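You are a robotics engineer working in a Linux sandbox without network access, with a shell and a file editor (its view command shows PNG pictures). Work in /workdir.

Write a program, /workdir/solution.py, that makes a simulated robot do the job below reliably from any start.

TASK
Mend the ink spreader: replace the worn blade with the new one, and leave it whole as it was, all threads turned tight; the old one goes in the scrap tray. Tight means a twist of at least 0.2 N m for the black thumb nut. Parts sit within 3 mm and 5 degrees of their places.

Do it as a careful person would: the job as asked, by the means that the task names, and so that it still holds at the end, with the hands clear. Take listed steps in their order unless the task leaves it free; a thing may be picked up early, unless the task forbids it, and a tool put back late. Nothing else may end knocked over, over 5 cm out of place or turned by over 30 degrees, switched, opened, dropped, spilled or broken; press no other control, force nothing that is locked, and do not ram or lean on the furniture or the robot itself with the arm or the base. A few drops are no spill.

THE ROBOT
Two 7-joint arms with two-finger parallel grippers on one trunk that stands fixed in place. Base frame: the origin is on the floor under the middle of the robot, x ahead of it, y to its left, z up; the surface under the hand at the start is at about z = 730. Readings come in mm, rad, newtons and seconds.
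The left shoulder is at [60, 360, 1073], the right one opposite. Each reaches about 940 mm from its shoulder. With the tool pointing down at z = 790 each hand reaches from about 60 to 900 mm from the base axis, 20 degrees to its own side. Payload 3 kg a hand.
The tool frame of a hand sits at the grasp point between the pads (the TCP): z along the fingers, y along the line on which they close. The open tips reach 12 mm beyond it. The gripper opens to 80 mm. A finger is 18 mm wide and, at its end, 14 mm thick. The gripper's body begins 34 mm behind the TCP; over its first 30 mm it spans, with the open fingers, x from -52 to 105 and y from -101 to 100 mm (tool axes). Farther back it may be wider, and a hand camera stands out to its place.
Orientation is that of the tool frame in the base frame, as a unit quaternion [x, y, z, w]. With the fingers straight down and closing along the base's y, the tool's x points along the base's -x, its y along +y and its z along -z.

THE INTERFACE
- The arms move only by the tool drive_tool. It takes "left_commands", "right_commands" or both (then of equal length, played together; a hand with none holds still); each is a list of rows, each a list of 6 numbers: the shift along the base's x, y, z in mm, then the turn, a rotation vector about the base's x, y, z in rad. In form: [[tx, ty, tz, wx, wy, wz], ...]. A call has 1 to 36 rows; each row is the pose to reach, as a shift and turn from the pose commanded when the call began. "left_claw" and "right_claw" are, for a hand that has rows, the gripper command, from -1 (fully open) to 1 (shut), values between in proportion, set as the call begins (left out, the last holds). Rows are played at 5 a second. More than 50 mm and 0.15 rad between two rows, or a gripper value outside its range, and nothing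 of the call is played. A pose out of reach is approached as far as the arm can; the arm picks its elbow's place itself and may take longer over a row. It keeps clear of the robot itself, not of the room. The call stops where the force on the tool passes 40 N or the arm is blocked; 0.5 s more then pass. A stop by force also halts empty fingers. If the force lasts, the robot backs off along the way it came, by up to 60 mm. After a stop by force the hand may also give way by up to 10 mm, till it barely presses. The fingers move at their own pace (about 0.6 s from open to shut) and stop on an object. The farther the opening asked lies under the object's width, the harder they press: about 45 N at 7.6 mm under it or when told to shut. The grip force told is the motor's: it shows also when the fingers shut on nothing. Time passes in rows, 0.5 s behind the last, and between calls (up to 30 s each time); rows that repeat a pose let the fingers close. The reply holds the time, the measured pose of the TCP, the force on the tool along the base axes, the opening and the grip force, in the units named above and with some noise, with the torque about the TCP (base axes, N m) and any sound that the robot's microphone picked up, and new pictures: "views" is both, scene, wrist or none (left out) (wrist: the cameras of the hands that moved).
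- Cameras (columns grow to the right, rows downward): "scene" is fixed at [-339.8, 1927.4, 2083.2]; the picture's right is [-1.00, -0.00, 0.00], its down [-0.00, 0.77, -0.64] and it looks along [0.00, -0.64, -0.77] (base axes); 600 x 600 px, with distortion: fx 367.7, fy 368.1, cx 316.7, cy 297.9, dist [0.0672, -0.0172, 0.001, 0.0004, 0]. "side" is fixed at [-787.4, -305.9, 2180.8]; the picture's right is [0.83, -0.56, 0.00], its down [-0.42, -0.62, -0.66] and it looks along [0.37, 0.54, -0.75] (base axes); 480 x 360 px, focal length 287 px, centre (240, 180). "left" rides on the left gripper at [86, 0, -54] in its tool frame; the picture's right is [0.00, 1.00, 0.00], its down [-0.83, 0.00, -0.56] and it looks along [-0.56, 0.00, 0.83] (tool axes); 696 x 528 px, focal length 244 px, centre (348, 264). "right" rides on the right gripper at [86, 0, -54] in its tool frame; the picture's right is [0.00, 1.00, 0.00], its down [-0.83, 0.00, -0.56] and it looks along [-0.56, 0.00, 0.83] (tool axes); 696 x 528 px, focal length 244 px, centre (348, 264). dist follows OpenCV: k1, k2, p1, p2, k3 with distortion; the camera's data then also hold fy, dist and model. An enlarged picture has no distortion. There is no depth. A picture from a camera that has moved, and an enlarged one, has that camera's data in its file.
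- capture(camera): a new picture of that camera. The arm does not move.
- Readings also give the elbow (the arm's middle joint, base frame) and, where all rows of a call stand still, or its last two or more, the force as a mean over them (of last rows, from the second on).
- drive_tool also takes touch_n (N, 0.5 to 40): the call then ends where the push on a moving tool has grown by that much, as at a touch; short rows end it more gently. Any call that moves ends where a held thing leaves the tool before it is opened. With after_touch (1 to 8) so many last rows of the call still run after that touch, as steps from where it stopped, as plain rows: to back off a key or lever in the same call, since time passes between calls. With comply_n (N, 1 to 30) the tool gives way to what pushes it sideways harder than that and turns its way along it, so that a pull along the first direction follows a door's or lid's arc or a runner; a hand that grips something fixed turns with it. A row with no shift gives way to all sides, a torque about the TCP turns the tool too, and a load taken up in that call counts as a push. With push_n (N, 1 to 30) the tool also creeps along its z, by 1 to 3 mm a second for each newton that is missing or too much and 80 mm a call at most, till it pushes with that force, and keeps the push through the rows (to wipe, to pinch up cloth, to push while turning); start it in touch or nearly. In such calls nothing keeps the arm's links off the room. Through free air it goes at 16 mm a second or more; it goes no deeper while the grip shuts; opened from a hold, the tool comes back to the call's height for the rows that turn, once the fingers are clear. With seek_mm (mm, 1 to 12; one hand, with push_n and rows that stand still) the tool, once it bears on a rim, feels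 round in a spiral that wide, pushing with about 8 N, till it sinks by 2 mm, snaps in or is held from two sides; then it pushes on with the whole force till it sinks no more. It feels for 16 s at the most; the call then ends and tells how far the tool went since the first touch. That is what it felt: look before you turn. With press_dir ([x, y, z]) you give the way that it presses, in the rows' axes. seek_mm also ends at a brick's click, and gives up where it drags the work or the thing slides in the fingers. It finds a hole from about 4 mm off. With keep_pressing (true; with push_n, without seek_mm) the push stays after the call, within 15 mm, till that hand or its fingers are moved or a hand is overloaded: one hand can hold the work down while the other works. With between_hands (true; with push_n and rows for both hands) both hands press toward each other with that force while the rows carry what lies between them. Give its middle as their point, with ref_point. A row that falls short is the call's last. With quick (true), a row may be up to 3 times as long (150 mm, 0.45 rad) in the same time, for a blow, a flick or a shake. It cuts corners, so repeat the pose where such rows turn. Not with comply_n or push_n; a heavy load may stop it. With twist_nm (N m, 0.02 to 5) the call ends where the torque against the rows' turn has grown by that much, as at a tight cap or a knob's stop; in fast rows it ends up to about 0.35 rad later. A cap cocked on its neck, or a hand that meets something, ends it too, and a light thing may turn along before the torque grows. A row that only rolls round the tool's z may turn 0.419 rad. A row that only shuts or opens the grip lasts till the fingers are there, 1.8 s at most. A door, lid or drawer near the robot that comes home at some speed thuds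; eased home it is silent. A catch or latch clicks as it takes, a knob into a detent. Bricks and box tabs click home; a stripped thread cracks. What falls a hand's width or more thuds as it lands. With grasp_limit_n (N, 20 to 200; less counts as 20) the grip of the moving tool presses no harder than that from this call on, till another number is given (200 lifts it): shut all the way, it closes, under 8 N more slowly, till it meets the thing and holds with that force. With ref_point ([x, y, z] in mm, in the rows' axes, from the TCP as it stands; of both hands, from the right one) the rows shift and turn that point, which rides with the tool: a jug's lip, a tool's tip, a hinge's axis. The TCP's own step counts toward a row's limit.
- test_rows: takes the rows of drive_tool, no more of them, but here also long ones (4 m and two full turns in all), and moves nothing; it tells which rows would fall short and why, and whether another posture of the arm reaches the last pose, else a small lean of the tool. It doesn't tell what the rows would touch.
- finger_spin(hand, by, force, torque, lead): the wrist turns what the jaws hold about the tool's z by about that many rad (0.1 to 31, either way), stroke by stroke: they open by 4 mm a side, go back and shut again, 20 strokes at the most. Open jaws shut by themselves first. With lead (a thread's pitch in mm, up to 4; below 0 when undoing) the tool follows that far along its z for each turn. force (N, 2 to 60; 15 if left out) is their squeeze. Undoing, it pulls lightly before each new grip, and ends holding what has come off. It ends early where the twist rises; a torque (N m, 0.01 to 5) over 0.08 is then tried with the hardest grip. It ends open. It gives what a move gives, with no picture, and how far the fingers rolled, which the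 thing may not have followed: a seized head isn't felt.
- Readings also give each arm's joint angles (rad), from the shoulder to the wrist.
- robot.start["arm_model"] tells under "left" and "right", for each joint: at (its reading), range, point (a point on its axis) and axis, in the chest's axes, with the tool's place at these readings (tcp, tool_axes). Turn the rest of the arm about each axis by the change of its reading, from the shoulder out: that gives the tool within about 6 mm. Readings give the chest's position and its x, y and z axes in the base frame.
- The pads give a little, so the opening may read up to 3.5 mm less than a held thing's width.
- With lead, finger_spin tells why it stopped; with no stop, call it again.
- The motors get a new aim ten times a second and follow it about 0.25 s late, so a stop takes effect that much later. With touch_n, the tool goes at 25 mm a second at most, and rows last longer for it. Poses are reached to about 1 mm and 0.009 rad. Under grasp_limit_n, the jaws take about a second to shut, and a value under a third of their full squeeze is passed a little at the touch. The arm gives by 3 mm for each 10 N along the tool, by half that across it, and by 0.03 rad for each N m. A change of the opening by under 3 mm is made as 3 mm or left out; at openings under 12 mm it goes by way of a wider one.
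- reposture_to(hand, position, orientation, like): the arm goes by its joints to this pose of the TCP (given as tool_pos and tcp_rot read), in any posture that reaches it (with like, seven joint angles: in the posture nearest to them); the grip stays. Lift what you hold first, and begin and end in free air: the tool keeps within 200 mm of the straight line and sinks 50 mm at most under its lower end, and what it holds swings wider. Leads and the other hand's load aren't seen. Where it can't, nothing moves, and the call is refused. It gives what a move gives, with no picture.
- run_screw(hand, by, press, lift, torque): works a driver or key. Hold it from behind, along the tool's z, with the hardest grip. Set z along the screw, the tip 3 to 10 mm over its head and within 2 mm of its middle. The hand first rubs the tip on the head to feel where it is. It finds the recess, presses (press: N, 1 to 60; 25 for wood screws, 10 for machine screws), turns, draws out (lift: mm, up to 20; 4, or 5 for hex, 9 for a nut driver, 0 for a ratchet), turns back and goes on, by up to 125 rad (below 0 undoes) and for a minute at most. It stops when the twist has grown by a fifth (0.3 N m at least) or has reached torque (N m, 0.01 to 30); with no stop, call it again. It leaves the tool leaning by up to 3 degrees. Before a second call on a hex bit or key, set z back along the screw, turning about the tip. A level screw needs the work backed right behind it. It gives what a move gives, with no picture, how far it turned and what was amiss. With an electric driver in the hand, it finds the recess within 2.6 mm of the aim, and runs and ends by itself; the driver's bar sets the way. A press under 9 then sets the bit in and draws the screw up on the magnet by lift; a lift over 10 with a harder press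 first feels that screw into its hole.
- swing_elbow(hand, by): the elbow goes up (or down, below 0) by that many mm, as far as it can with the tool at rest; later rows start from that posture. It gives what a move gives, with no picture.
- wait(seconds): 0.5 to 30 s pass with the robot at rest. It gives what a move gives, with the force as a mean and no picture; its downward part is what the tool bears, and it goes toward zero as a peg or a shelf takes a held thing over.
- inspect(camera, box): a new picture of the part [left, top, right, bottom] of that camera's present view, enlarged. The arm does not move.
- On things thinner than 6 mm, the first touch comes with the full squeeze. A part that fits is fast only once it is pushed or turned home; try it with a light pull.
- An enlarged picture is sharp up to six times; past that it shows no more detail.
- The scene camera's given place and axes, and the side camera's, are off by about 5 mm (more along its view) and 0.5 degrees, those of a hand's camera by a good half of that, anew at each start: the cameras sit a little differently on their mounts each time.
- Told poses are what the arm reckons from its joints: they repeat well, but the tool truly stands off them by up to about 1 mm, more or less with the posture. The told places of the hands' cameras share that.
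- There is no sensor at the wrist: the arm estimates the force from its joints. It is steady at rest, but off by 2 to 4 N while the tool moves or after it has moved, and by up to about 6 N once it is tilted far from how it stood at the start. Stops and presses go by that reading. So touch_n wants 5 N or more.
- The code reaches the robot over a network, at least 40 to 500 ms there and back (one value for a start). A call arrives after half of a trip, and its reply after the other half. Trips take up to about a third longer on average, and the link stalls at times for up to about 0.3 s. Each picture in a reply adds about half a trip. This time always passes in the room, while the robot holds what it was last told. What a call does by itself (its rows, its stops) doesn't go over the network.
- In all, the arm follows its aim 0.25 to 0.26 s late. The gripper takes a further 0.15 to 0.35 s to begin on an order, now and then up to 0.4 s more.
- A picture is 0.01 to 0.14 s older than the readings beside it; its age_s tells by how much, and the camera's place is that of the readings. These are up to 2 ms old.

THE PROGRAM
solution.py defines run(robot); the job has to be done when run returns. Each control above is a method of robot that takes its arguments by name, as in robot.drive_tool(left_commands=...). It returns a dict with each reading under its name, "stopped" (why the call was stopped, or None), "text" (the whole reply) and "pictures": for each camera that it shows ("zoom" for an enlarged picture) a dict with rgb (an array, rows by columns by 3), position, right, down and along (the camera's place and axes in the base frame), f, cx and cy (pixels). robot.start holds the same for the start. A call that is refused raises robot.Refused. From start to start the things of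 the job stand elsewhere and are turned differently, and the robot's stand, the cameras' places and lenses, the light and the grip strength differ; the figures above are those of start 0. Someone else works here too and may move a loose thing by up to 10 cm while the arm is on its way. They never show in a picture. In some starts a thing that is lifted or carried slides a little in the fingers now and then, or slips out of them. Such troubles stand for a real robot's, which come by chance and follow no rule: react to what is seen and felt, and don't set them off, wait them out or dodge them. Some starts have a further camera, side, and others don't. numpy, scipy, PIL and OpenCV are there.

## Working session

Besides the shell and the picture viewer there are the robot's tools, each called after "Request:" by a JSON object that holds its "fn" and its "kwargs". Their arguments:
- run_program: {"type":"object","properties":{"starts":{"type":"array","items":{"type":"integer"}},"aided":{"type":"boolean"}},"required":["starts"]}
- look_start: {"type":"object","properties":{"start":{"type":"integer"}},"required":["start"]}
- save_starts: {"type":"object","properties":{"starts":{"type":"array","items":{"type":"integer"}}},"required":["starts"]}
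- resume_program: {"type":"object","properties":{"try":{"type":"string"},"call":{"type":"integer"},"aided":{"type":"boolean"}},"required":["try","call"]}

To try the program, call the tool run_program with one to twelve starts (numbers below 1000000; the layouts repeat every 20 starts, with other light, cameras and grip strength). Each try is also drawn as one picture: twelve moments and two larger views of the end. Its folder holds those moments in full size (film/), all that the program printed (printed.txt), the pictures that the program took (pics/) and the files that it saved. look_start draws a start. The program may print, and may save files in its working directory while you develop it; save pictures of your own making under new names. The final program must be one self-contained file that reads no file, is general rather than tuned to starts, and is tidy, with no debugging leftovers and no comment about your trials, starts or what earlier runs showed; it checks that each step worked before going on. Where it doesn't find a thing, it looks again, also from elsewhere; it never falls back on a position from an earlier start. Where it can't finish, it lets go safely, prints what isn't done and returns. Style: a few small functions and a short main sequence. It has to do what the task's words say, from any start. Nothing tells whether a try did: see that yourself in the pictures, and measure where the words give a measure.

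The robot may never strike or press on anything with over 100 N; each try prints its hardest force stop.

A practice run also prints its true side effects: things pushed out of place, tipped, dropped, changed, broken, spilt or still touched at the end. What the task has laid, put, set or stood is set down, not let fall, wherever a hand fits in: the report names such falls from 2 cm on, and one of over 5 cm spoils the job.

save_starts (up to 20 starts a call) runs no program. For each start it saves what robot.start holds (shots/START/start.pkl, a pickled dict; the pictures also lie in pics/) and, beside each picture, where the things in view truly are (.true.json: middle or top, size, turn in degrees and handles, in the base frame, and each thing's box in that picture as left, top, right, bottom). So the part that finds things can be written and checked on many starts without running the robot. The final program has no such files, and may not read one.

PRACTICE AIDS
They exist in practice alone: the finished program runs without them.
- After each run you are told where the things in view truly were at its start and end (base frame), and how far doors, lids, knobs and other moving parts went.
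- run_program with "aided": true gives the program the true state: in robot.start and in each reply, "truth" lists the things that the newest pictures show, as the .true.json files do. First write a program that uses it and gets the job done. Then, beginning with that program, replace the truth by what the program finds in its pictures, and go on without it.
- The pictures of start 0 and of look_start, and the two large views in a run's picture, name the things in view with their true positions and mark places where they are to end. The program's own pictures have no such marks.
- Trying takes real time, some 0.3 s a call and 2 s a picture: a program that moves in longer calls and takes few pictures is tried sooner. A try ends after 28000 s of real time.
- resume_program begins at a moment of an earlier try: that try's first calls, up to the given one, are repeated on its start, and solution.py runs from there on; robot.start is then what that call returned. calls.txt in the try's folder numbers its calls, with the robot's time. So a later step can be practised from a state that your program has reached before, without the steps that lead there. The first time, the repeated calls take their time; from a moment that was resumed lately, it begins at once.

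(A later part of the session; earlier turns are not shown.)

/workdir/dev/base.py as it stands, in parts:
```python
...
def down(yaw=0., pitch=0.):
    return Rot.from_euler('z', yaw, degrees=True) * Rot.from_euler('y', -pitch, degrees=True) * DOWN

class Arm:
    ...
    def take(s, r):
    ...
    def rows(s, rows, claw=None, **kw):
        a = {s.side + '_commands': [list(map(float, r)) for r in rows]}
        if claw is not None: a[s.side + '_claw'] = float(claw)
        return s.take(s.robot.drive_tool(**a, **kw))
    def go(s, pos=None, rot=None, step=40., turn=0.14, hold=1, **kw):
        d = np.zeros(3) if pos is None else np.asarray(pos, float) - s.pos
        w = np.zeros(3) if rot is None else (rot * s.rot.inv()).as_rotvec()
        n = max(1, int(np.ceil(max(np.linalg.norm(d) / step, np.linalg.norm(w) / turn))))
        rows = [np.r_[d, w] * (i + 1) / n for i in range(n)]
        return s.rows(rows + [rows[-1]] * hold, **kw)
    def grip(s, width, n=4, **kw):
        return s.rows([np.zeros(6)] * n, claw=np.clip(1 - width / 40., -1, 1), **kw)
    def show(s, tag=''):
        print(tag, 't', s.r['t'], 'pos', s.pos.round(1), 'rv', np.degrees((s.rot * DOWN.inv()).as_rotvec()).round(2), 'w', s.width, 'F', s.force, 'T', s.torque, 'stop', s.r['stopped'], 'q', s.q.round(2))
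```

View /workdir/pics/a.png

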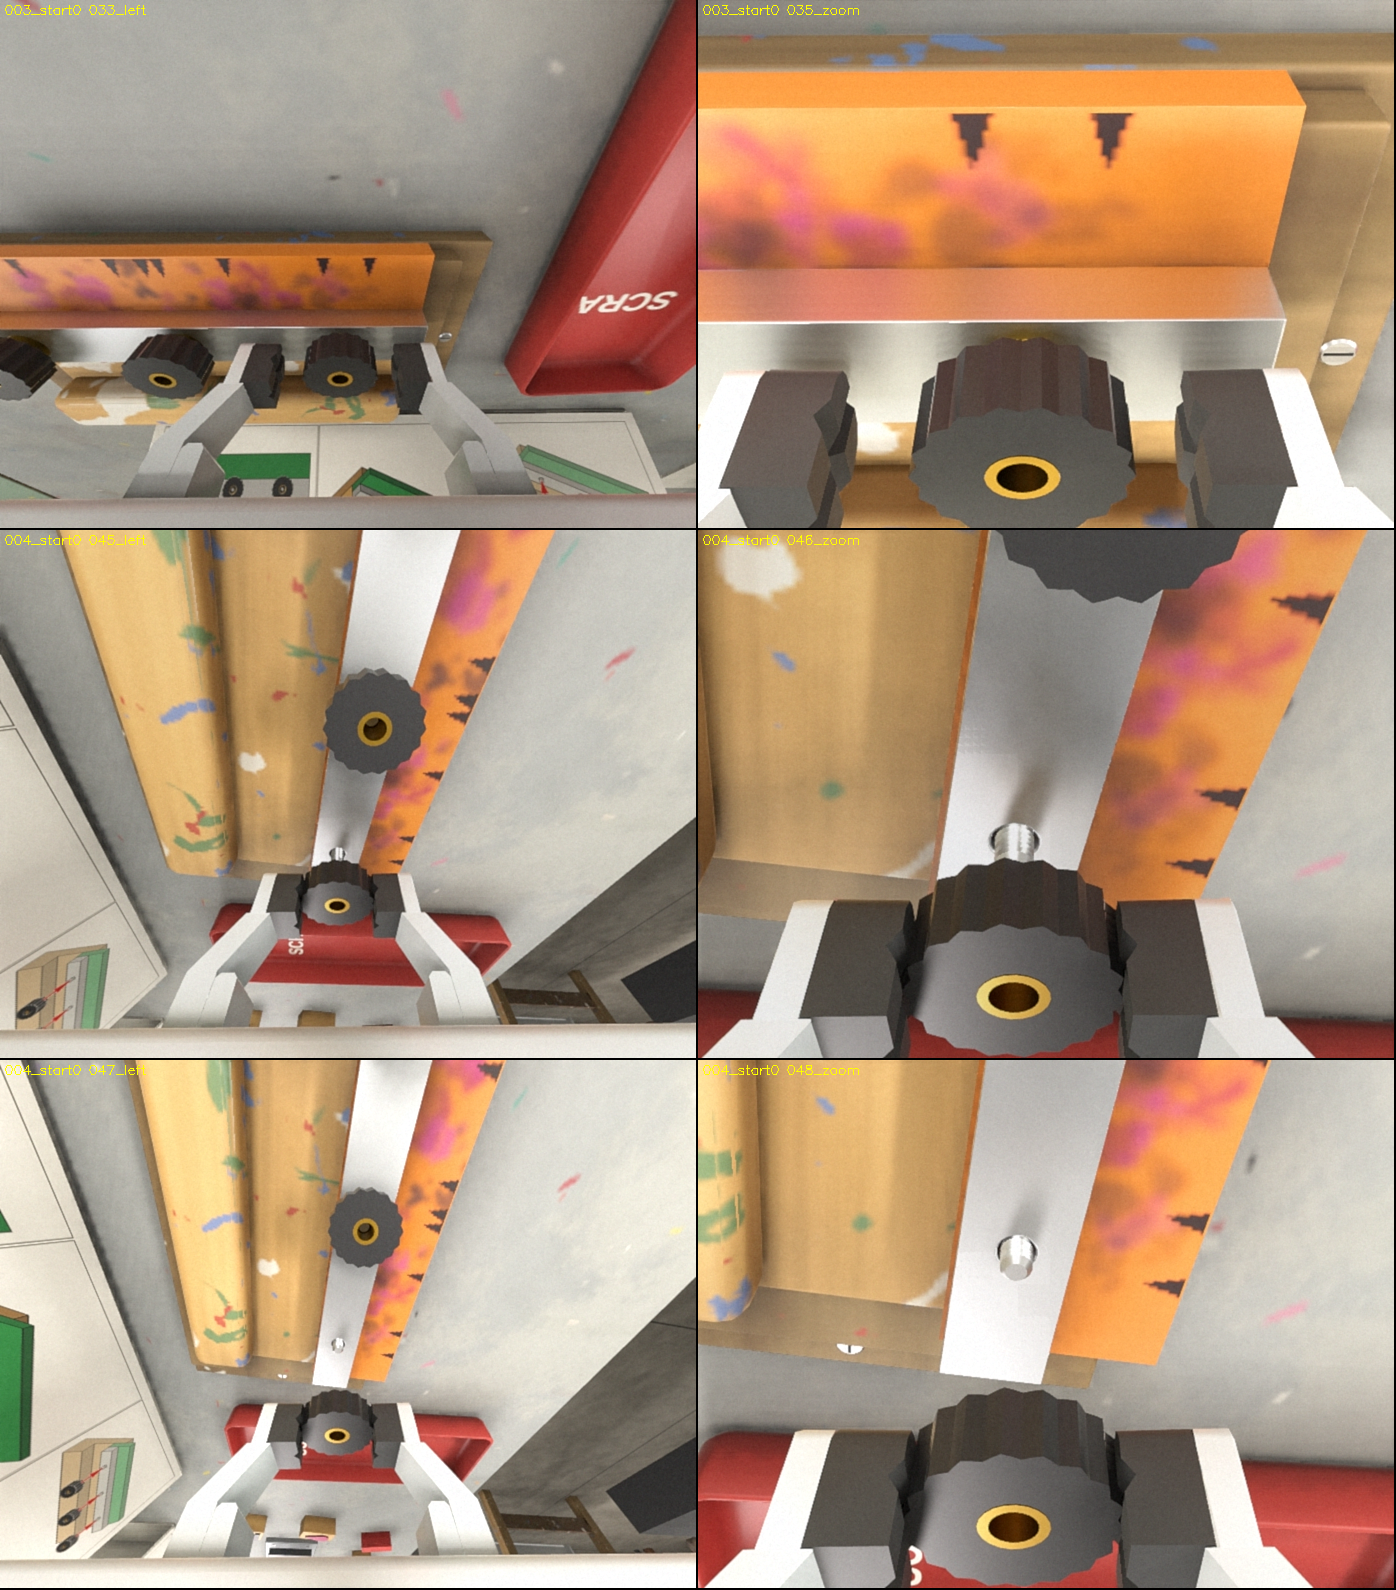

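```bash
cd /workdir; python3 -c "
import pickle,numpy as np
from scipy.spatial.transform import Rotation as Rot
for i in range(20):
    s=pickle.load(open(f'shots/{i}/start.pkl','rb'))
    o=[]
    for h in ('left','right'):
        p=s['pictures'][h]; R=Rot.from_quat(s[h+'_tcp_rot']).inv()
        o.append(f\"{p['f']} {p['cx']} {p['cy']} {p['rgb'].shape[:2]} {R.apply(p['position']-s[h+'_tool_pos']).round(1)} {R.apply(p['along']).round(3)} {p.get('dist')}\")
    print(i,*o)
"
cat dev/base.py > solution.py; cat >> solution.py <<'EOF'

def run(robot):
    L = Arm(robot, 'left'); R = Arm(robot, 'right')
    R.go(R.pos + [0, -150, 0])
    rng = np.random.default_rng(0)
    for k in range(6):
        tgt = np.array([650, 120, 850.]) + rng.uniform(-40, 40, 3); rot = down(rng.choice([0, 90, -90]))
        L.go(tgt, rot)
        for i in range(5):
            print(k, i, L.r['t'], (L.pos - tgt).round(1), np.degrees((L.rot * rot.inv()).as_rotvec()).round(2), L.force, L.torque)
            if i == 0: L.take(robot.wait(seconds=0.5))
            else: L.go(tgt, rot, hold=0)
    L.go([650, 120, 850], down(0)); L.show()
    L.go(None, down(-100), turn=0.4); L.show(); print(L.r['text'])
    for sg in (1, -1, 1, -1):
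        L.rows([[0,0,0,0,0,sg*0.41*(i+1)] for i in range(12)]); L.show()
    for w in (36, 20, 36, 20):
        L.grip(w, n=1); L.show()
    print(robot.test_rows(left_commands=[[400,0,0,0,0,0]]))
EOF
```

```text
0 243.7 348.0 264.0 (528, 696) [ 87.2   0.6 -54.1] [-0.563 -0.     0.826] None 243.7 348.0 264.0 (528, 696) [ 86.    0.7 -54.9] [-0.563 -0.001  0.826] None
1 243.7 348.0 264.0 (528, 696) [ 85.6   0.7 -54.1] [-0.562  0.     0.827] None 243.7 348.0 264.0 (528, 696) [ 85.5  -0.2 -54.9] [-0.562  0.001  0.827] None
2 243.7 348.0 264.0 (528, 696) [ 86.1  -0.8 -54.2] [-0.562 -0.001  0.827] None 243.7 348.0 264.0 (528, 696) [ 86.7  -0.1 -54.6] [-0.563 -0.001  0.827] None
3 243.7 348.0 264.0 (528, 696) [ 86.4   0.9 -54.2] [-0.563  0.     0.826] None 243.7 348.0 264.0 (528, 696) [ 85.6   0.3 -54.8] [-0.564 -0.     0.825] None
4 243.7 348.0 264.0 (528, 696) [ 85.6   0.9 -54.4] [-0.562 -0.002  0.827] None 243.7 348.0 264.0 (528, 696) [ 85.3  -0.2 -54.7] [-0.563 -0.002  0.827] None
5 243.7 348.0 264.0 (528, 696) [ 87.1  -0.5 -54.5] [-0.561 -0.     0.828] None 243.7 348.0 264.0 (528, 696) [ 86.8   0.5 -54.8] [-0.562  0.001  0.827] None
6 243.7 348.0 264.0 (528, 696) [ 86.7  -1.  -54. ] [-0.561 -0.001  0.828] None 243.7 348.0 264.0 (528, 696) [ 87.    0.2 -54.8] [-0.561 -0.     0.828] None
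7 243.7 348.0 264.0 (528, 696) [ 86.5   0.8 -54.2] [-0.562  0.002  0.827] None 243.7 348.0 264.0 (528, 696) [ 85.6   0.2 -54.7] [-0.562  0.001  0.827] None
8 243.7 348.0 264.0 (528, 696) [ 86.9   0.9 -54.2] [-0.561 -0.     0.828] None 243.7 348.0 264.0 (528, 696) [ 85.8   0.7 -54.8] [-0.561 -0.     0.828] None
9 243.7 348.0 264.0 (528, 696) [ 86.4  -0.8 -54.6] [-0.561  0.001  0.828] None 243.7 348.0 264.0 (528, 696) [ 86.9  -0.  -54.7] [-0.562  0.     0.827] None
10 243.7 348.0 264.0 (528, 696) [ 83.6  -0.7 -52.2] [-0.562  0.001  0.827] None 243.7 348.0 264.0 (528, 696) [ 86.6  -0.8 -55.1] [-0.562  0.     0.827] None
11 243.7 348.0 264.0 (528, 696) [ 86.6  -0.8 -54.2] [-0.562 -0.     0.828] None 243.7 348.0 264.0 (528, 696) [ 86.7  -0.1 -54.7] [-0.562 -0.     0.828] None
12 243.7 348.0 264.0 (528, 696) [ 87.3  -0.2 -54.1] [-0.562  0.     0.827] None 243.7 348.0 264.0 (528, 696) [ 86.4   0.7 -54.9] [-0.562  0.     0.827] None
13 243.7 348.0 264.0 (528, 696) [ 87.4   0.7 -54.4] [-0.564  0.     0.826] None 243.7 348.0 264.0 (528, 696) [ 86.    0.8 -54.8] [-0.563  0.     0.826] None
14 243.7 348.0 264.0 (528, 696) [ 87.7  -0.7 -53.9] [-0.561  0.001  0.828] None 243.7 348.0 264.0 (528, 696) [ 86.6   0.4 -54.5] [-0.562  0.     0.827] None
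15 243.7 348.0 264.0 (528, 696) [ 85.2  -0.1 -54.1] [-0.562  0.     0.828] None 243.7 348.0 264.0 (528, 696) [ 86.1  -0.5 -54.7] [-0.563  0.     0.827] None
16 243.7 348.0 264.0 (528, 696) [ 86.6   0.9 -54.1] [-0.563  0.     0.826] None 243.7 348.0 264.0 (528, 696) [ 85.6   0.4 -54.9] [-0.563 -0.     0.827] None
17 243.7 348.0 264.0 (528, 696) [ 86.2  -1.  -54.2] [-0.564 -0.001  0.826] None 243.7 348.0 264.0 (528, 696) [ 86.7  -0.5 -54.9] [-0.563 -0.001  0.827] None
18 243.7 348.0 264.0 (528, 696) [ 87.4   0.2 -54.4] [-0.563  0.     0.827] None 243.7 348.0 264.0 (528, 696) [ 86.3   0.6 -55. ] [-0.563 -0.001  0.826] None
19 243.7 348.0 264.0 (528, 696) [ 85.7  -0.9 -54.4] [-0.563 -0.001  0.827] None 243.7 348.0 264.0 (528, 696) [ 86.5  -0.9 -54.7] [-0.563  0.     0.826] None
```

Request:
{"fn": "run_program", "kwargs": {"starts": [0,3,7]}}

```text
start 0: the program ran to its end; ended at 65 s after 48 calls; force stops 0; side effects: none; picture: runs/005_start0/film.png
truly, at the start (base frame, mm): new blade middle [645.0, -108.0, 734.0], turned 14.0 degrees; long clamp bar middle [731.0, 90.0, 768.0], turned -90.0 degrees; black thumb nut middle [731.0, 155.0, 780.0], turned -90.0 degrees; black thumb nut middle [731.0, 90.0, 780.0], turned -90.0 degrees; black thumb nut middle [731.0, 25.0, 780.0], turned -90.0 degrees; worn blade middle [718.0, 90.0, 758.0], turned -90.0 degrees; blade scrap top [685.0, 310.0, 734.0], turned -86.0 degrees; scrap tray middle [685.0, 310.0, 742.0], turned -86.0 degrees; squeegee handle middle [765.0, 90.0, 760.0], turned -90.0 degrees; red lock middle [595.0, 590.0, 740.0], turned -75.0 degrees; drop block middle [700.0, 540.0, 742.0], turned -100.0 degrees
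truly, at the end (base frame, mm): new blade middle [645.0, -108.0, 734.0], turned 14.0 degrees; long clamp bar middle [731.0, 90.0, 768.0], turned -90.0 degrees; black thumb nut middle [731.0, 155.0, 780.0], turned -90.0 degrees; black thumb nut middle [731.0, 90.0, 780.0], turned -90.0 degrees; black thumb nut middle [731.0, 25.0, 780.0], turned -90.0 degrees; worn blade middle [718.0, 90.0, 758.0], turned -90.0 degrees; blade scrap top [685.0, 310.0, 734.0], turned -86.0 degrees; squeegee handle middle [765.0, 90.0, 760.0], turned -90.0 degrees; scrap tray middle [685.0, 310.0, 742.0], turned -86.0 degrees; squeegee leaflet middle [974.0, 201.0, 863.0], turned -90.0 degrees; red thumb nut middle [630.0, -485.0, 737.0], turned -90.0 degrees; red thumb nut middle [695.0, -485.0, 737.0], turned -90.0 degrees; drop block middle [700.0, 540.0, 742.0], turned -100.0 degrees; corner guide middle [645.0, -560.0, 738.0], turned 4.0 degrees
.1   0.19  0.07] stop None q [-0.09  0.64  0.51  1.86 -0.43  0.76 -1.09]
t: 46.6
left_tool_pos: [649.3, 119.8, 850.4]
left_tcp_rot: [0.767, 0.642, -0.002, -0.002]
left_contact_force: [1.4, 0.6, 0.3]
left_wrist_torque: [-0.1, 0.19, 0.07]
left_grip_width: 80.0
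left_grasp_force: 0.0
left_joint angles: [-0.089, 0.635, 0.513, 1.861, -0.433, 0.764, -1.087]
left_elbow: [308.0, 342.1, 1285.1]
right_tool_pos: [538.3, -255.6, 1033.7]
right_tcp_rot: [-0.001, 1.0, 0.0, 0.0]
right_contact_force: [-0.3, 0.6, 0.2]
right_wrist_torque: [-0.17, 0.0, -0.1]
right_grip_width: 80.0
right_grasp_force: 0.1
right_joint angles: [0.278, -0.129, -0.061, 2.32, -0.01, 0.951, 0.222]
right_elbow: [101.2, -354.0, 1397.1]
left joints allow a turn about the tool's z of: [2.793, -4.014]
chest position: [0.0, 0.1, 1073.1]
chest axes: [[1.0, 0.0, 0.0], [0.0, 1.0, 0.0], [0.0, 0.0, 1.0]]
 t 50.7 pos [649.2 119.7 850.2] rv [ -0.    -0.15 136.46] w 80.0 F [ 0.6 -0.9  0.7] T [0.13 0.2  0.01] stop None q [ 1.46  1.46 -1.46  1.78  1.49  1.44  2.08]
 t 53.7 pos [649.7 120.5 849.9] rv [  -0.31    0.   -146.17] w 80.0 F [-0.8  0.9  1.2] T [-0.16 -0.16 -0.02] stop None q [ 1.43  1.3  -1.35  1.78  1.34  1.31 -2.84]
 t 56.6 pos [649.1 120.2 850.2] rv [ -0.    -0.29 136.82] w 80.0 F [ 0.3  1.1 -0.6] T [-0.18  0.09  0.08] stop None q [ 1.46  1.46 -1.47  1.78  1.48  1.44  2.08]
 t 59.6 pos [649.2 119.8 849.9] rv [  -0.31    0.   -146.03] w 80.0 F [-0.2  0.6  1. ] T [-0.07 -0.14  0.  ] stop None q [ 1.43  1.3  -1.35  1.78  1.34  1.31 -2.84]
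 t 61.3 pos [649.3 119.7 850. ] rv [  -0.31    0.   -145.81] w 36.3 F [0.4 0.3 0.8] T [-0.06 -0.08 -0.03] stop None q [ 1.43  1.3  -1.35  1.78  1.34  1.31 -2.83]
 t 62.3 pos [649.3 119.7 850. ] rv [  -0.31    0.   -145.81] w 20.5 F [0.4 0.2 0.8] T [-0.06 -0.08 -0.03] stop None q [ 1.43  1.3  -1.35  1.78  1.34  1.31 -2.83]
 t 63.5 pos [649.3 119.7 850. ] rv [  -0.31    0.   -145.81] w 36.3 F [0.5 0.3 0.8] T [-0.06 -0.07 -0.02] stop None q [ 1.43  1.3  -1.35  1.78  1.34  1.31 -2.83]
 t 64.6 pos [649.3 119.7 850. ] rv [  -0.31    0.   -145.81] w 20.5 F [0.4 0.2 0.8] T [-0.06 -0.07 -0.03] stop None q [ 1.43  1.3  -1.35  1.78  1.34  1.31 -2.83]
{'stopped': None, 'text': 'left hand would fall short: row 1 (row 1: the arm is stretched; short by 221.0 mm and 0.0 rad; no clear posture reaches the last pose from here)', 'left hand would fall short': 'row 1 (row 1: the arm is stretched; short by 221.0 mm and 0.0 rad; no clear posture reaches the last pose from here)', 'pictures': {}}

start 3: the program ran to its end; ended at 71 s after 48 calls; force stops 0; side effects: none; picture: runs/005_start3/film.png
truly, at the start (base frame, mm): new blade middle [449.0, -154.0, 734.0], turned 105.0 degrees; long clamp bar middle [581.0, -60.0, 768.0], turned -90.0 degrees; black thumb nut middle [581.0, 5.0, 780.0], turned -90.0 degrees; black thumb nut middle [581.0, -60.0, 780.0], turned -90.0 degrees; black thumb nut middle [581.0, -125.0, 780.0], turned -90.0 degrees; worn blade middle [568.0, -60.0, 758.0], turned -90.0 degrees; blade scrap top [511.0, 208.0, 734.0], turned -86.0 degrees; letter t block middle [655.0, 395.0, 742.0], turned 80.0 degrees; scrap tray middle [511.0, 208.0, 742.0], turned -86.0 degrees; drop block middle [550.0, 390.0, 742.0], turned -100.0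 degrees; red thumb nut middle [545.0, -635.0, 737.0], turned -90.0 degrees; short clamp bar middle [680.0, -635.0, 735.0], turned 1.0 degrees; squeegee handle middle [615.0, -60.0, 760.0], turned -90.0 degrees; red lock middle [445.0, 440.0, 740.0], turned -75.0 degrees; red thumb nut middle [480.0, -635.0, 737.0], turned -90.0 degrees; corner guide middle [577.0, -710.0, 738.0], turned -85.0 degrees
truly, at the end (base frame, mm): new blade middle [449.0, -154.0, 734.0], turned 105.0 degrees; long clamp bar middle [581.0, -60.0, 768.0], turned -90.0 degrees; black thumb nut middle [581.0, 5.0, 780.0], turned -90.0 degrees; black thumb nut middle [581.0, -60.0, 780.0], turned -90.0 degrees; black thumb nut middle [581.0, -125.0, 780.0], turned -90.0 degrees; worn blade middle [568.0, -60.0, 758.0], turned -90.0 degrees; blade scrap top [511.0, 208.0, 734.0], turned -86.0 degrees; scrap tray middle [511.0, 208.0, 742.0], turned -86.0 degrees; squeegee handle middle [615.0, -60.0, 760.0], turned -90.0 degrees; squeegee leaflet middle [911.0, -23.0, 863.0], turned -86.0 degrees; letter t block middle [655.0, 395.0, 742.0], turned 80.0 degrees; red thumb nut middle [545.0, -635.0, 737.0], turned -90.0 degrees; drop block middle [550.0, 390.0, 742.0], turned -100.0 degrees; short clamp bar middle [680.0, -635.0, 735.0], turned 1.0 degrees; red thumb nut middle [480.0, -635.0, 737.0], turned -90.0 degrees; corner guide middle [577.0, -710.0, 738.0], turned -85.0 degrees
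 stop None q [ 0.01  0.61  0.4   1.87 -0.35  0.73 -1.14]
t: 51.4
left_tool_pos: [649.8, 120.2, 849.7]
left_tcp_rot: [0.765, 0.643, 0.003, 0.0]
left_contact_force: [0.3, -0.6, -0.4]
left_wrist_torque: [0.17, -0.03, 0.01]
left_grip_width: 79.9
left_grasp_force: 0.0
left_joint angles: [0.007, 0.606, 0.405, 1.871, -0.347, 0.733, -1.136]
left_elbow: [302.0, 326.1, 1290.1]
right_tool_pos: [595.0, -511.7, 1005.3]
right_tcp_rot: [-0.001, 1.0, 0.0, -0.001]
right_contact_force: [1.3, 0.1, -0.8]
right_wrist_torque: [-0.03, 0.17, 0.02]
right_grip_width: 79.9
right_grasp_force: 0.1
right_joint angles: [-0.15, 0.099, -0.129, 2.124, 0.014, 0.922, -0.288]
right_elbow: [170.1, -387.0, 1379.1]
left joints allow a turn about the tool's z of: [2.793, -4.014]
chest position: [-0.0, 0.0, 1072.9]
chest axes: [[1.0, 0.0, 0.0], [0.0, 1.0, 0.0], [0.0, 0.0, 1.0]]
 t 55.7 pos [650.4 119.8 849.8] rv [ -0.    -0.15 136.46] w 79.9 F [-1.8  0.2 -1.7] T [ 0.09 -0.17  0.02] stop None q [ 1.46  1.47 -1.47  1.78  1.49  1.45  2.08]
 t 58.8 pos [650.6 120.9 849.6] rv [  -0.15    0.   -146.03] w 79.9 F [-0.2  0.7 -0.4] T [-0.07  0.04  0.04] stop None q [ 1.39  1.18 -1.25  1.79  1.23  1.2  -2.81]
 t 62.0 pos [650.4 119.8 850.9] rv [ -0.    -0.15 136.57] w 79.9 F [-0.1 -1.3 -0.3] T [0.13 0.1  0.08] stop None q [ 1.46  1.46 -1.46  1.77  1.48  1.44  2.08]
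 t 65.1 pos [650.2 120.3 849.7] rv [   0.      0.31 -146.03] w 79.9 F [-1.8 -1.1 -1.1] T [ 0.06 -0.23 -0.02] stop None q [ 1.42  1.28 -1.33  1.78  1.32  1.29 -2.83]
 t 66.9 pos [649.9 120.  849.8] rv [   0.15    0.15 -145.7 ] w 35.6 F [-1.9 -1.1 -1. ] T [ 0.19 -0.26 -0.01] stop None q [ 1.43  1.28 -1.33  1.78  1.32  1.29 -2.83]
 t 68.2 pos [649.9 120.  849.8] rv [   0.15    0.15 -145.7 ] w 19.6 F [-1.8 -1.1 -1.1] T [ 0.19 -0.25 -0.01] stop None q [ 1.43  1.28 -1.33  1.78  1.32  1.29 -2.83]
 t 69.6 pos [649.9 120.  849.8] rv [   0.15    0.15 -145.7 ] w 35.6 F [-1.8 -1.1 -1.1] T [ 0.2  -0.25 -0.01] stop None q [ 1.43  1.28 -1.33  1.78  1.32  1.29 -2.83]
 t 70.9 pos [649.9 120.  849.8] rv [   0.15    0.15 -145.7 ] w 19.6 F [-1.8 -1.1 -1. ] T [ 0.2  -0.25 -0.01] stop None q [ 1.43  1.28 -1.33  1.78  1.32  1.29 -2.83]
{'stopped': None, 'text': 'left hand would fall short: row 1 (row 1: the arm is stretched; short by 221.0 mm and 0.0 rad; no clear posture reaches the last pose from here)', 'left hand would fall short': 'row 1 (row 1: the arm is stretched; short by 221.0 mm and 0.0 rad; no clear posture reaches the last pose from here)', 'pictures': {}}

start 7: the program ran to its end; ended at 68 s after 48 calls; force stops 0; side effects: none; picture: runs/005_start7/film.png
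truly, at the start (base frame, mm): new blade middle [585.0, -196.0, 734.0], turned -6.0 degrees; long clamp bar middle [681.0, 40.0, 768.0], turned -90.0 degrees; black thumb nut middle [681.0, 105.0, 780.0], turned -90.0 degrees; black thumb nut middle [681.0, 40.0, 780.0], turned -90.0 degrees; black thumb nut middle [681.0, -25.0, 780.0], turned -90.0 degrees; worn blade middle [668.0, 40.0, 758.0], turned -90.0 degrees; blade scrap top [742.0, 346.0, 734.0], turned -75.0 degrees; red lock middle [545.0, 540.0, 740.0], turned -75.0 degrees; drop block middle [650.0, 490.0, 742.0], turned -100.0 degrees; scrap tray middle [742.0, 346.0, 742.0], turned -75.0 degrees; squeegee handle middle [715.0, 40.0, 760.0], turned -90.0 degrees
truly, at the end (base frame, mm): new blade middle [585.0, -196.0, 734.0], turned -6.0 degrees; long clamp bar middle [681.0, 40.0, 768.0], turned -90.0 degrees; black thumb nut middle [681.0, 105.0, 780.0], turned -90.0 degrees; black thumb nut middle [681.0, 40.0, 780.0], turned -90.0 degrees; black thumb nut middle [681.0, -25.0, 780.0], turned -90.0 degrees; worn blade middle [668.0, 40.0, 758.0], turned -90.0 degrees; blade scrap top [742.0, 346.0, 734.0], turned -75.0 degrees; squeegee handle middle [715.0, 40.0, 760.0], turned -90.0 degrees; scrap tray middle [742.0, 346.0, 742.0], turned -75.0 degrees; squeegee leaflet middle [1003.0, 42.0, 863.0], turned -89.0 degrees; red thumb nut middle [580.0, -535.0, 737.0], turned -90.0 degrees; red thumb nut middle [645.0, -535.0, 737.0], turned -90.0 degrees; drop block middle [650.0, 490.0, 742.0], turned -100.0 degrees; letter t block middle [755.0, 495.0, 742.0], turned 80.0 degrees; corner guide middle [595.0, -610.0, 738.0], turned 4.0 degrees; corner guide middle [677.0, -610.0, 738.0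], turned -85.0 degrees
0.03] stop None q [-0.06  0.62  0.48  1.86 -0.4   0.75 -1.11]
t: 49.7
left_tool_pos: [649.6, 119.8, 849.8]
left_tcp_rot: [0.768, 0.64, 0.0, -0.002]
left_contact_force: [0.2, -0.9, 1.0]
left_wrist_torque: [0.2, 0.11, -0.03]
left_grip_width: 80.0
left_grasp_force: 0.0
left_joint angles: [-0.056, 0.625, 0.475, 1.862, -0.401, 0.752, -1.112]
left_elbow: [306.0, 336.1, 1286.1]
right_tool_pos: [547.3, -375.4, 1064.4]
right_tcp_rot: [0.0, 1.0, -0.001, 0.0]
right_contact_force: [0.0, -0.7, 0.3]
right_wrist_torque: [0.27, 0.03, -0.11]
right_grip_width: 80.0
right_grasp_force: 0.1
right_joint angles: [0.04, -0.169, -0.068, 2.281, -0.016, 1.03, -0.019]
right_elbow: [88.0, -365.1, 1398.0]
left joints allow a turn about the tool's z of: [2.793, -4.014]
chest position: [0.2, -0.1, 1073.1]
chest axes: [[1.0, 0.0, 0.0], [0.0, 1.0, 0.0], [0.0, 0.0, 1.0]]
 t 53.9 pos [649.4 119.4 849.8] rv [ -0.    -0.59 136.1 ] w 80.0 F [ 1.  -0.2  0.9] T [-0.14  0.08 -0.13] stop None q [ 1.46  1.45 -1.46  1.78  1.47  1.43  2.07]
 t 57.0 pos [650.  119.7 850. ] rv [  -0.31    0.46 -146.17] w 80.0 F [-0.9  0.4 -0.1] T [-0.02  0.01 -0.12] stop None q [ 1.42  1.26 -1.32  1.78  1.3   1.27 -2.83]
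 t 60.0 pos [649.6 120.1 849.5] rv [  0.15  -0.44 136.57] w 80.0 F [ 0.1 -0.7 -0.7] T [0.15 0.03 0.03] stop None q [ 1.46  1.45 -1.45  1.78  1.47  1.43  2.08]
 t 63.1 pos [649.4 119.9 849.5] rv [  -0.46    0.15 -146.28] w 80.0 F [ 0.6  0.  -0.7] T [-0.07  0.28 -0.08] stop None q [ 1.42  1.26 -1.32  1.78  1.3   1.28 -2.83]
 t 64.3 pos [649.4 119.9 849.5] rv [  -0.46    0.15 -145.92] w 35.8 F [ 0.7 -0.2 -0.8] T [-0.08  0.23 -0.05] stop None q [ 1.42  1.26 -1.32  1.78  1.3   1.28 -2.83]
 t 65.6 pos [649.4 119.9 849.5] rv [  -0.46    0.15 -145.92] w 19.8 F [ 0.5 -0.2 -0.7] T [-0.08  0.22 -0.05] stop None q [ 1.42  1.26 -1.32  1.78  1.3   1.28 -2.83]
 t 66.9 pos [649.4 119.9 849.5] rv [  -0.46    0.15 -145.92] w 35.8 F [ 0.6 -0.2 -0.8] T [-0.07  0.21 -0.06] stop None q [ 1.42  1.26 -1.32  1.78  1.3   1.28 -2.83]
 t 67.9 pos [649.4 119.9 849.5] rv [  -0.46    0.15 -145.92] w 19.8 F [ 0.5 -0.2 -0.7] T [-0.07  0.21 -0.06] stop None q [ 1.42  1.26 -1.32  1.78  1.3   1.28 -2.83]
{'stopped': None, 'text': 'left hand would fall short: row 1 (row 1: the arm is stretched; short by 222.0 mm and 0.0 rad; no clear posture reaches the last pose from here)', 'left hand would fall short': 'row 1 (row 1: the arm is stretched; short by 222.0 mm and 0.0 rad; no clear posture reaches the last pose from here)', 'pictures': {}}
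```

```bash
cd /workdir; for D in $(ls -d runs/* | tail -3 | head -2); do cat $D/printed.txt; done
```

```text
0 0 4.5 [ 0.  -0.7 -0.3] [0.11 0.   0.  ] [0.2 0.3 1.1] [-0.13  0.11 -0.03]
0 1 5.6 [ 0.  -0.4 -0.2] [ 0.11 -0.11  0.  ] [0.3 0.3 1.1] [-0.16  0.11 -0.03]
0 2 6.4 [ 0.  -0.5 -0.3] [ 0.11 -0.11  0.  ] [0.3 0.2 1.1] [-0.15  0.1  -0.03]
0 3 7.2 [-0.3  0.2  0.1] [-0.34  0.23 -0.11] [-0.1  0.3  0.8] [-0.01  0.1   0.04]
0 4 8.0 [-0.1  0.7 -0.1] [0.34 0.23 0.  ] [0.2 0.3 0.6] [-0.07  0.15 -0.01]
1 0 9.9 [0.7 0.3 0.6] [-0.23  0.11 -0.11] [-0.1  1.   1.7] [-0.13 -0.01  0.05]
1 1 11.0 [0.7 0.2 0.3] [-0.23  0.11 -0.11] [0.  1.2 1.4] [-0.17 -0.02  0.07]
1 2 11.8 [-0.6  0.2  0.3] [ 0.34  0.11 -0.11] [0.4 0.6 1.4] [-0.02  0.03  0.  ]
1 3 12.5 [ 0.5 -0.  -0.6] [-0.23  0.11  0.46] [0.2 0.  1.3] [-0.05  0.16 -0.01]
1 4 13.3 [-0.5 -0.1 -0.4] [ 0.34 -0.46 -0.11] [ 0.  -0.1  1. ] [-0.09  0.09 -0.07]
2 0 15.1 [-0.3 -1.   0.5] [-0.23  0.   -0.11] [0.3 0.5 0.6] [-0.11  0.04 -0.02]
2 1 16.1 [-0.3 -0.7  0.2] [-0.23  0.11 -0.11] [0.4 0.5 0.9] [-0.07  0.01 -0.02]
2 2 16.9 [0.7 0.5 0.4] [ 0.34  0.11 -0.11] [0.3 0.7 0.9] [ 0.01  0.1  -0.06]
2 3 17.7 [-0.7  0.2 -0.2] [-0.23  0.11  0.34] [-0.9  0.   1.4] [-0.01 -0.18  0.07]
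2 4 18.5 [ 0.9 -0.8  0.3] [ 0.23 -0.34  0.11] [-0.4 -0.3  1.7] [0.01 0.07 0.06]
3 0 22.4 [-0.3  0.5  0. ] [-0.08  0.24 -0.49] [1.6 0.  1.7] [-0.13  0.21  0.1 ]
3 1 23.5 [-0.3  0.3 -0.2] [-0.08  0.4  -0.4 ] [1.7 0.  1.8] [-0.13  0.23  0.06]
3 2 24.3 [-0.   0.5 -0.1] [-0.08 -0.24  0.16] [ 1.1 -0.4  1.1] [-0.01  0.22  0.02]
3 3 25.0 [-0.1  0.4 -0.3] [-0.08 -0.08  0.16] [ 1.1 -0.3  1. ] [-0.02  0.22  0.02]
3 4 25.8 [-0.1 -0.6 -0.3] [-0.08 -0.08  0.16] [ 0.9 -0.1  0.6] [-0.03  0.08  0.07]
4 0 29.8 [ 0.3 -0.6 -0.6] [ 0.   -0.34 -0.11] [0.7 0.1 1.6] [0.06 0.05 0.07]
4 1 30.8 [ 0.2 -0.4  0.1] [ 0.   -0.34 -0.23] [0.3 0.8 1.9] [0.02 0.07 0.03]
4 2 31.6 [ 0.3 -0.4  0. ] [0.   0.11 0.34] [-0.3  0.9  2.5] [-0.08  0.04 -0.01]
4 3 32.4 [-0.6  0.7  0.1] [ 0.    0.11 -0.23] [0.3 0.2 2.2] [ 0.05  0.07 -0.05]
4 4 33.2 [ 0.4 -0.4 -0.1] [ 0.    0.11 -0.23] [0.5 0.3 1.7] [0.01 0.16 0.02]
5 0 37.2 [-0.5 -0.2 -0.5] [0.08 0.08 0.16] [-0.1 -1.4 -0.2] [ 0.09  0.09 -0.19]
5 1 38.3 [-0.4  0.5 -0.2] [0.08 0.08 0.16] [ 0.7 -1.  -0.2] [-0.03  0.17 -0.11]
5 2 39.3 [ 0.   0.3 -0.2] [-0.41  0.08 -0.32] [ 0.2 -1.5  1.7] [ 0.09  0.01 -0.1 ]
5 3 40.1 [ 0.2 -0.4 -0.1] [0.24 0.08 0.32] [ 0.7 -0.1  1.4] [0.02 0.11 0.02]
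5 4 40.8 [ 0.1 -0.6 -0.1] [-0.24  0.08 -0.32] [0.  0.3 1.1] [-0.02  0.06  0.05]
 t 44.8 pos [649.5 120.2 850.2] rv [-0.11  0.11  0.  ] w 80.0 F [ 0.9 -0.2  1. ] T [-0.09  0.26 -0.02] stop None q [ 0.22  0.57  0.18  1.88 -0.14  0.71  0.48]
 t 46.6 pos [649.3 119.8 850.4] rv [  -0.26    0.26 -100.14] w 80.0 F [1.4 0.6 0.3] T [-0.1   0.19  0.07] stop None q [-0.09  0.64  0.51  1.86 -0.43  0.76 -1.09]
t: 46.6
left_tool_pos: [649.3, 119.8, 850.4]
left_tcp_rot: [0.767, 0.642, -0.002, -0.002]
left_contact_force: [1.4, 0.6, 0.3]
left_wrist_torque: [-0.1, 0.19, 0.07]
left_grip_width: 80.0
left_grasp_force: 0.0
left_joint angles: [-0.089, 0.635, 0.513, 1.861, -0.433, 0.764, -1.087]
left_elbow: [308.0, 342.1, 1285.1]
right_tool_pos: [538.3, -255.6, 1033.7]
right_tcp_rot: [-0.001, 1.0, 0.0, 0.0]
right_contact_force: [-0.3, 0.6, 0.2]
right_wrist_torque: [-0.17, 0.0, -0.1]
right_grip_width: 80.0
right_grasp_force: 0.1
right_joint angles: [0.278, -0.129, -0.061, 2.32, -0.01, 0.951, 0.222]
right_elbow: [101.2, -354.0, 1397.1]
left joints allow a turn about the tool's z of: [2.793, -4.014]
chest position: [0.0, 0.1, 1073.1]
chest axes: [[1.0, 0.0, 0.0], [0.0, 1.0, 0.0], [0.0, 0.0, 1.0]]
 t 50.7 pos [649.2 119.7 850.2] rv [ -0.    -0.15 136.46] w 80.0 F [ 0.6 -0.9  0.7] T [0.13 0.2  0.01] stop None q [ 1.46  1.46 -1.46  1.78  1.49  1.44  2.08]
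 t 53.7 pos [649.7 120.5 849.9] rv [  -0.31    0.   -146.17] w 80.0 F [-0.8  0.9  1.2] T [-0.16 -0.16 -0.02] stop None q [ 1.43  1.3  -1.35  1.78  1.34  1.31 -2.84]
 t 56.6 pos [649.1 120.2 850.2] rv [ -0.    -0.29 136.82] w 80.0 F [ 0.3  1.1 -0.6] T [-0.18  0.09  0.08] stop None q [ 1.46  1.46 -1.47  1.78  1.48  1.44  2.08]
 t 59.6 pos [649.2 119.8 849.9] rv [  -0.31    0.   -146.03] w 80.0 F [-0.2  0.6  1. ] T [-0.07 -0.14  0.  ] stop None q [ 1.43  1.3  -1.35  1.78  1.34  1.31 -2.84]
 t 61.3 pos [649.3 119.7 850. ] rv [  -0.31    0.   -145.81] w 36.3 F [0.4 0.3 0.8] T [-0.06 -0.08 -0.03] stop None q [ 1.43  1.3  -1.35  1.78  1.34  1.31 -2.83]
 t 62.3 pos [649.3 119.7 850. ] rv [  -0.31    0.   -145.81] w 20.5 F [0.4 0.2 0.8] T [-0.06 -0.08 -0.03] stop None q [ 1.43  1.3  -1.35  1.78  1.34  1.31 -2.83]
 t 63.5 pos [649.3 119.7 850. ] rv [  -0.31    0.   -145.81] w 36.3 F [0.5 0.3 0.8] T [-0.06 -0.07 -0.02] stop None q [ 1.43  1.3  -1.35  1.78  1.34  1.31 -2.83]
 t 64.6 pos [649.3 119.7 850. ] rv [  -0.31    0.   -145.81] w 20.5 F [0.4 0.2 0.8] T [-0.06 -0.07 -0.03] stop None q [ 1.43  1.3  -1.35  1.78  1.34  1.31 -2.83]
{'stopped': None, 'text': 'left hand would fall short: row 1 (row 1: the arm is stretched; short by 221.0 mm and 0.0 rad; no clear posture reaches the last pose from here)', 'left hand would fall short': 'row 1 (row 1: the arm is stretched; short by 221.0 mm and 0.0 rad; no clear posture reaches the last pose from here)', 'pictures': {}}
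0 0 4.1 [ 0.1 -0.6  0.1] [0.   0.11 0.  ] [-0.6 -1.   0.1] [0.16 0.05 0.11]
0 1 5.4 [ 0.3 -0.2  0.2] [0.   0.   0.11] [-0.8 -0.9  0.2] [0.15 0.03 0.11]
0 2 6.3 [ 0.3 -0.2  0.2] [0.   0.   0.11] [-0.8 -0.9  0.2] [0.16 0.03 0.12]
0 3 7.2 [-0.9 -0.1  0.1] [ 0.    0.   -0.46] [-0.2  0.   0.5] [0.07 0.05 0.06]
0 4 8.2 [ 0.4 -0.5 -1. ] [0.   0.   0.11] [-1.1 -0.6  0. ] [ 0.29 -0.08 -0.03]
1 0 10.4 [-0.6  0.5  0.1] [0.   0.   0.11] [-0.8 -1.3  0.5] [ 0.25 -0.13  0.01]
1 1 11.6 [-0.7  0.2 -0.1] [0.   0.   0.11] [-0.6 -1.2  0.2] [ 0.27 -0.1   0.04]
1 2 12.5 [ 0.2  0.1 -0. ] [0.   0.   0.11] [-0.7 -0.4  1.1] [ 0.17 -0.05  0.12]
1 3 13.4 [ 0.2 -0.  -0. ] [ 0.    0.   -0.34] [-1.4 -1.1  1.2] [ 0.28 -0.08  0.13]
1 4 14.3 [ 0.2  0.1 -0. ] [0.   0.   0.11] [-1.  -0.6  0.6] [ 0.22 -0.01  0.01]
2 0 16.6 [-0.8 -0.2 -0.2] [0.   0.   0.11] [ 0.   0.2 -0.1] [0.16 0.08 0.03]
2 1 17.8 [-0.7  0.  -0.3] [0.   0.   0.11] [-0.1  0.2 -0.1] [0.18 0.07 0.03]
2 2 18.7 [ 0.5 -0.1  0.9] [ 0.    0.   -0.46] [-0.9 -0.7 -0.5] [ 0.14 -0.06  0.14]
2 3 19.6 [-0.8  0.1 -0.9] [0.   0.   0.11] [-1.  -0.7 -0.2] [ 0.23 -0.07  0.07]
2 4 20.6 [0.6 0.  0.1] [0.   0.   0.11] [-1.3 -0.2 -0.8] [ 0.17 -0.16 -0.02]
3 0 24.8 [-0.8 -0.4  0.3] [ 0.16  0.   -0.08] [-0.8 -1.4  1.2] [ 0.26 -0.02  0.09]
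3 1 26.0 [-0.7 -0.5  0.5] [ 0.16  0.   -0.  ] [-0.8 -1.4  1.3] [ 0.26 -0.02  0.09]
3 2 26.9 [ 0.1  0.  -0.1] [ 0.16  0.   -0.  ] [-1.7 -0.3  0.8] [ 0.11 -0.2   0.13]
3 3 27.9 [0.2 0.  0.1] [-0.41  0.08 -0.  ] [-1.8 -0.7  0.1] [ 0.25 -0.2  -0.11]
3 4 28.8 [-0.   0.  -0.1] [ 0.16  0.   -0.  ] [-0.8 -0.5  0.2] [0.19 0.01 0.01]
4 0 33.0 [-1.1 -0.3  0.2] [ 0.   -0.34 -0.11] [-1.3 -0.5 -1. ] [ 0.16 -0.07  0.06]
4 1 34.2 [-1.1 -0.2  0.2] [ 0.   -0.34 -0.23] [-1.3 -0.5 -1.1] [ 0.15 -0.07  0.07]
4 2 35.1 [0.5 0.9 0.2] [0.11 0.11 0.34] [-1.5 -1.4 -0.7] [ 0.2  -0.1   0.03]
4 3 36.0 [ 0.2 -0.4 -0.8] [ 0.11  0.11 -0.23] [-0.5 -1.4 -0.4] [ 0.18 -0.1  -0.03]
4 4 37.0 [ 0.4 -0.8  0.4] [ 0.11  0.11 -0.23] [ 0.2 -1.2 -1. ] [ 0.17 -0.06  0.01]
5 0 41.2 [ 0.6  0.2 -0.2] [-0.08  0.08 -0.16] [-1.8 -0.2 -0.1] [ 0.03 -0.18  0.08]
5 1 42.4 [ 0.6  0.3 -0.2] [-0.08  0.08 -0.16] [-2.1 -0.4 -0.7] [ 0.08 -0.23  0.04]
5 2 43.4 [-0.8 -0.4 -0.1] [-0.08  0.08 -0.16] [-2.8 -0.2 -0.4] [ 0.02 -0.22  0.05]
5 3 44.3 [-0.3 -0.  -0.3] [-0.08  0.08  0.4 ] [-2.1 -1.  -0.9] [ 0.21 -0.11  0.11]
5 4 45.3 [ 0.9 -0.3  1.2] [-0.08  0.08 -0.16] [-0.3 -2.7  0.8] [ 0.46 -0.06  0.04]
 t 49.5 pos [650.2 120.5 849.6] rv [-0.23 -0.23  0.11] w 79.9 F [-1.9 -0.2 -0.9] T [ 0.01 -0.26  0.09] stop None q [ 0.3   0.56  0.09  1.88 -0.07  0.7   0.43]
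 t 51.4 pos [649.8 120.2 849.7] rv [  0.39   0.   -99.9 ] w 79.9 F [ 0.3 -0.6 -0.4] T [ 0.17 -0.03  0.01] stop None q [ 0.01  0.61  0.4   1.87 -0.35  0.73 -1.14]
t: 51.4
left_tool_pos: [649.8, 120.2, 849.7]
left_tcp_rot: [0.765, 0.643, 0.003, 0.0]
left_contact_force: [0.3, -0.6, -0.4]
left_wrist_torque: [0.17, -0.03, 0.01]
left_grip_width: 79.9
left_grasp_force: 0.0
left_joint angles: [0.007, 0.606, 0.405, 1.871, -0.347, 0.733, -1.136]
left_elbow: [302.0, 326.1, 1290.1]
right_tool_pos: [595.0, -511.7, 1005.3]
right_tcp_rot: [-0.001, 1.0, 0.0, -0.001]
right_contact_force: [1.3, 0.1, -0.8]
right_wrist_torque: [-0.03, 0.17, 0.02]
right_grip_width: 79.9
right_grasp_force: 0.1
right_joint angles: [-0.15, 0.099, -0.129, 2.124, 0.014, 0.922, -0.288]
right_elbow: [170.1, -387.0, 1379.1]
left joints allow a turn about the tool's z of: [2.793, -4.014]
chest position: [-0.0, 0.0, 1072.9]
chest axes: [[1.0, 0.0, 0.0], [0.0, 1.0, 0.0], [0.0, 0.0, 1.0]]
 t 55.7 pos [650.4 119.8 849.8] rv [ -0.    -0.15 136.46] w 79.9 F [-1.8  0.2 -1.7] T [ 0.09 -0.17  0.02] stop None q [ 1.46  1.47 -1.47  1.78  1.49  1.45  2.08]
 t 58.8 pos [650.6 120.9 849.6] rv [  -0.15    0.   -146.03] w 79.9 F [-0.2  0.7 -0.4] T [-0.07  0.04  0.04] stop None q [ 1.39  1.18 -1.25  1.79  1.23  1.2  -2.81]
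 t 62.0 pos [650.4 119.8 850.9] rv [ -0.    -0.15 136.57] w 79.9 F [-0.1 -1.3 -0.3] T [0.13 0.1  0.08] stop None q [ 1.46  1.46 -1.46  1.77  1.48  1.44  2.08]
 t 65.1 pos [650.2 120.3 849.7] rv [   0.      0.31 -146.03] w 79.9 F [-1.8 -1.1 -1.1] T [ 0.06 -0.23 -0.02] stop None q [ 1.42  1.28 -1.33  1.78  1.32  1.29 -2.83]
 t 66.9 pos [649.9 120.  849.8] rv [   0.15    0.15 -145.7 ] w 35.6 F [-1.9 -1.1 -1. ] T [ 0.19 -0.26 -0.01] stop None q [ 1.43  1.28 -1.33  1.78  1.32  1.29 -2.83]
 t 68.2 pos [649.9 120.  849.8] rv [   0.15    0.15 -145.7 ] w 19.6 F [-1.8 -1.1 -1.1] T [ 0.19 -0.25 -0.01] stop None q [ 1.43  1.28 -1.33  1.78  1.32  1.29 -2.83]
 t 69.6 pos [649.9 120.  849.8] rv [   0.15    0.15 -145.7 ] w 35.6 F [-1.8 -1.1 -1.1] T [ 0.2  -0.25 -0.01] stop None q [ 1.43  1.28 -1.33  1.78  1.32  1.29 -2.83]
 t 70.9 pos [649.9 120.  849.8] rv [   0.15    0.15 -145.7 ] w 19.6 F [-1.8 -1.1 -1. ] T [ 0.2  -0.25 -0.01] stop None q [ 1.43  1.28 -1.33  1.78  1.32  1.29 -2.83]
{'stopped': None, 'text': 'left hand would fall short: row 1 (row 1: the arm is stretched; short by 221.0 mm and 0.0 rad; no clear posture reaches the last pose from here)', 'left hand would fall short': 'row 1 (row 1: the arm is stretched; short by 221.0 mm and 0.0 rad; no clear posture reaches the last pose from here)', 'pictures': {}}
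```

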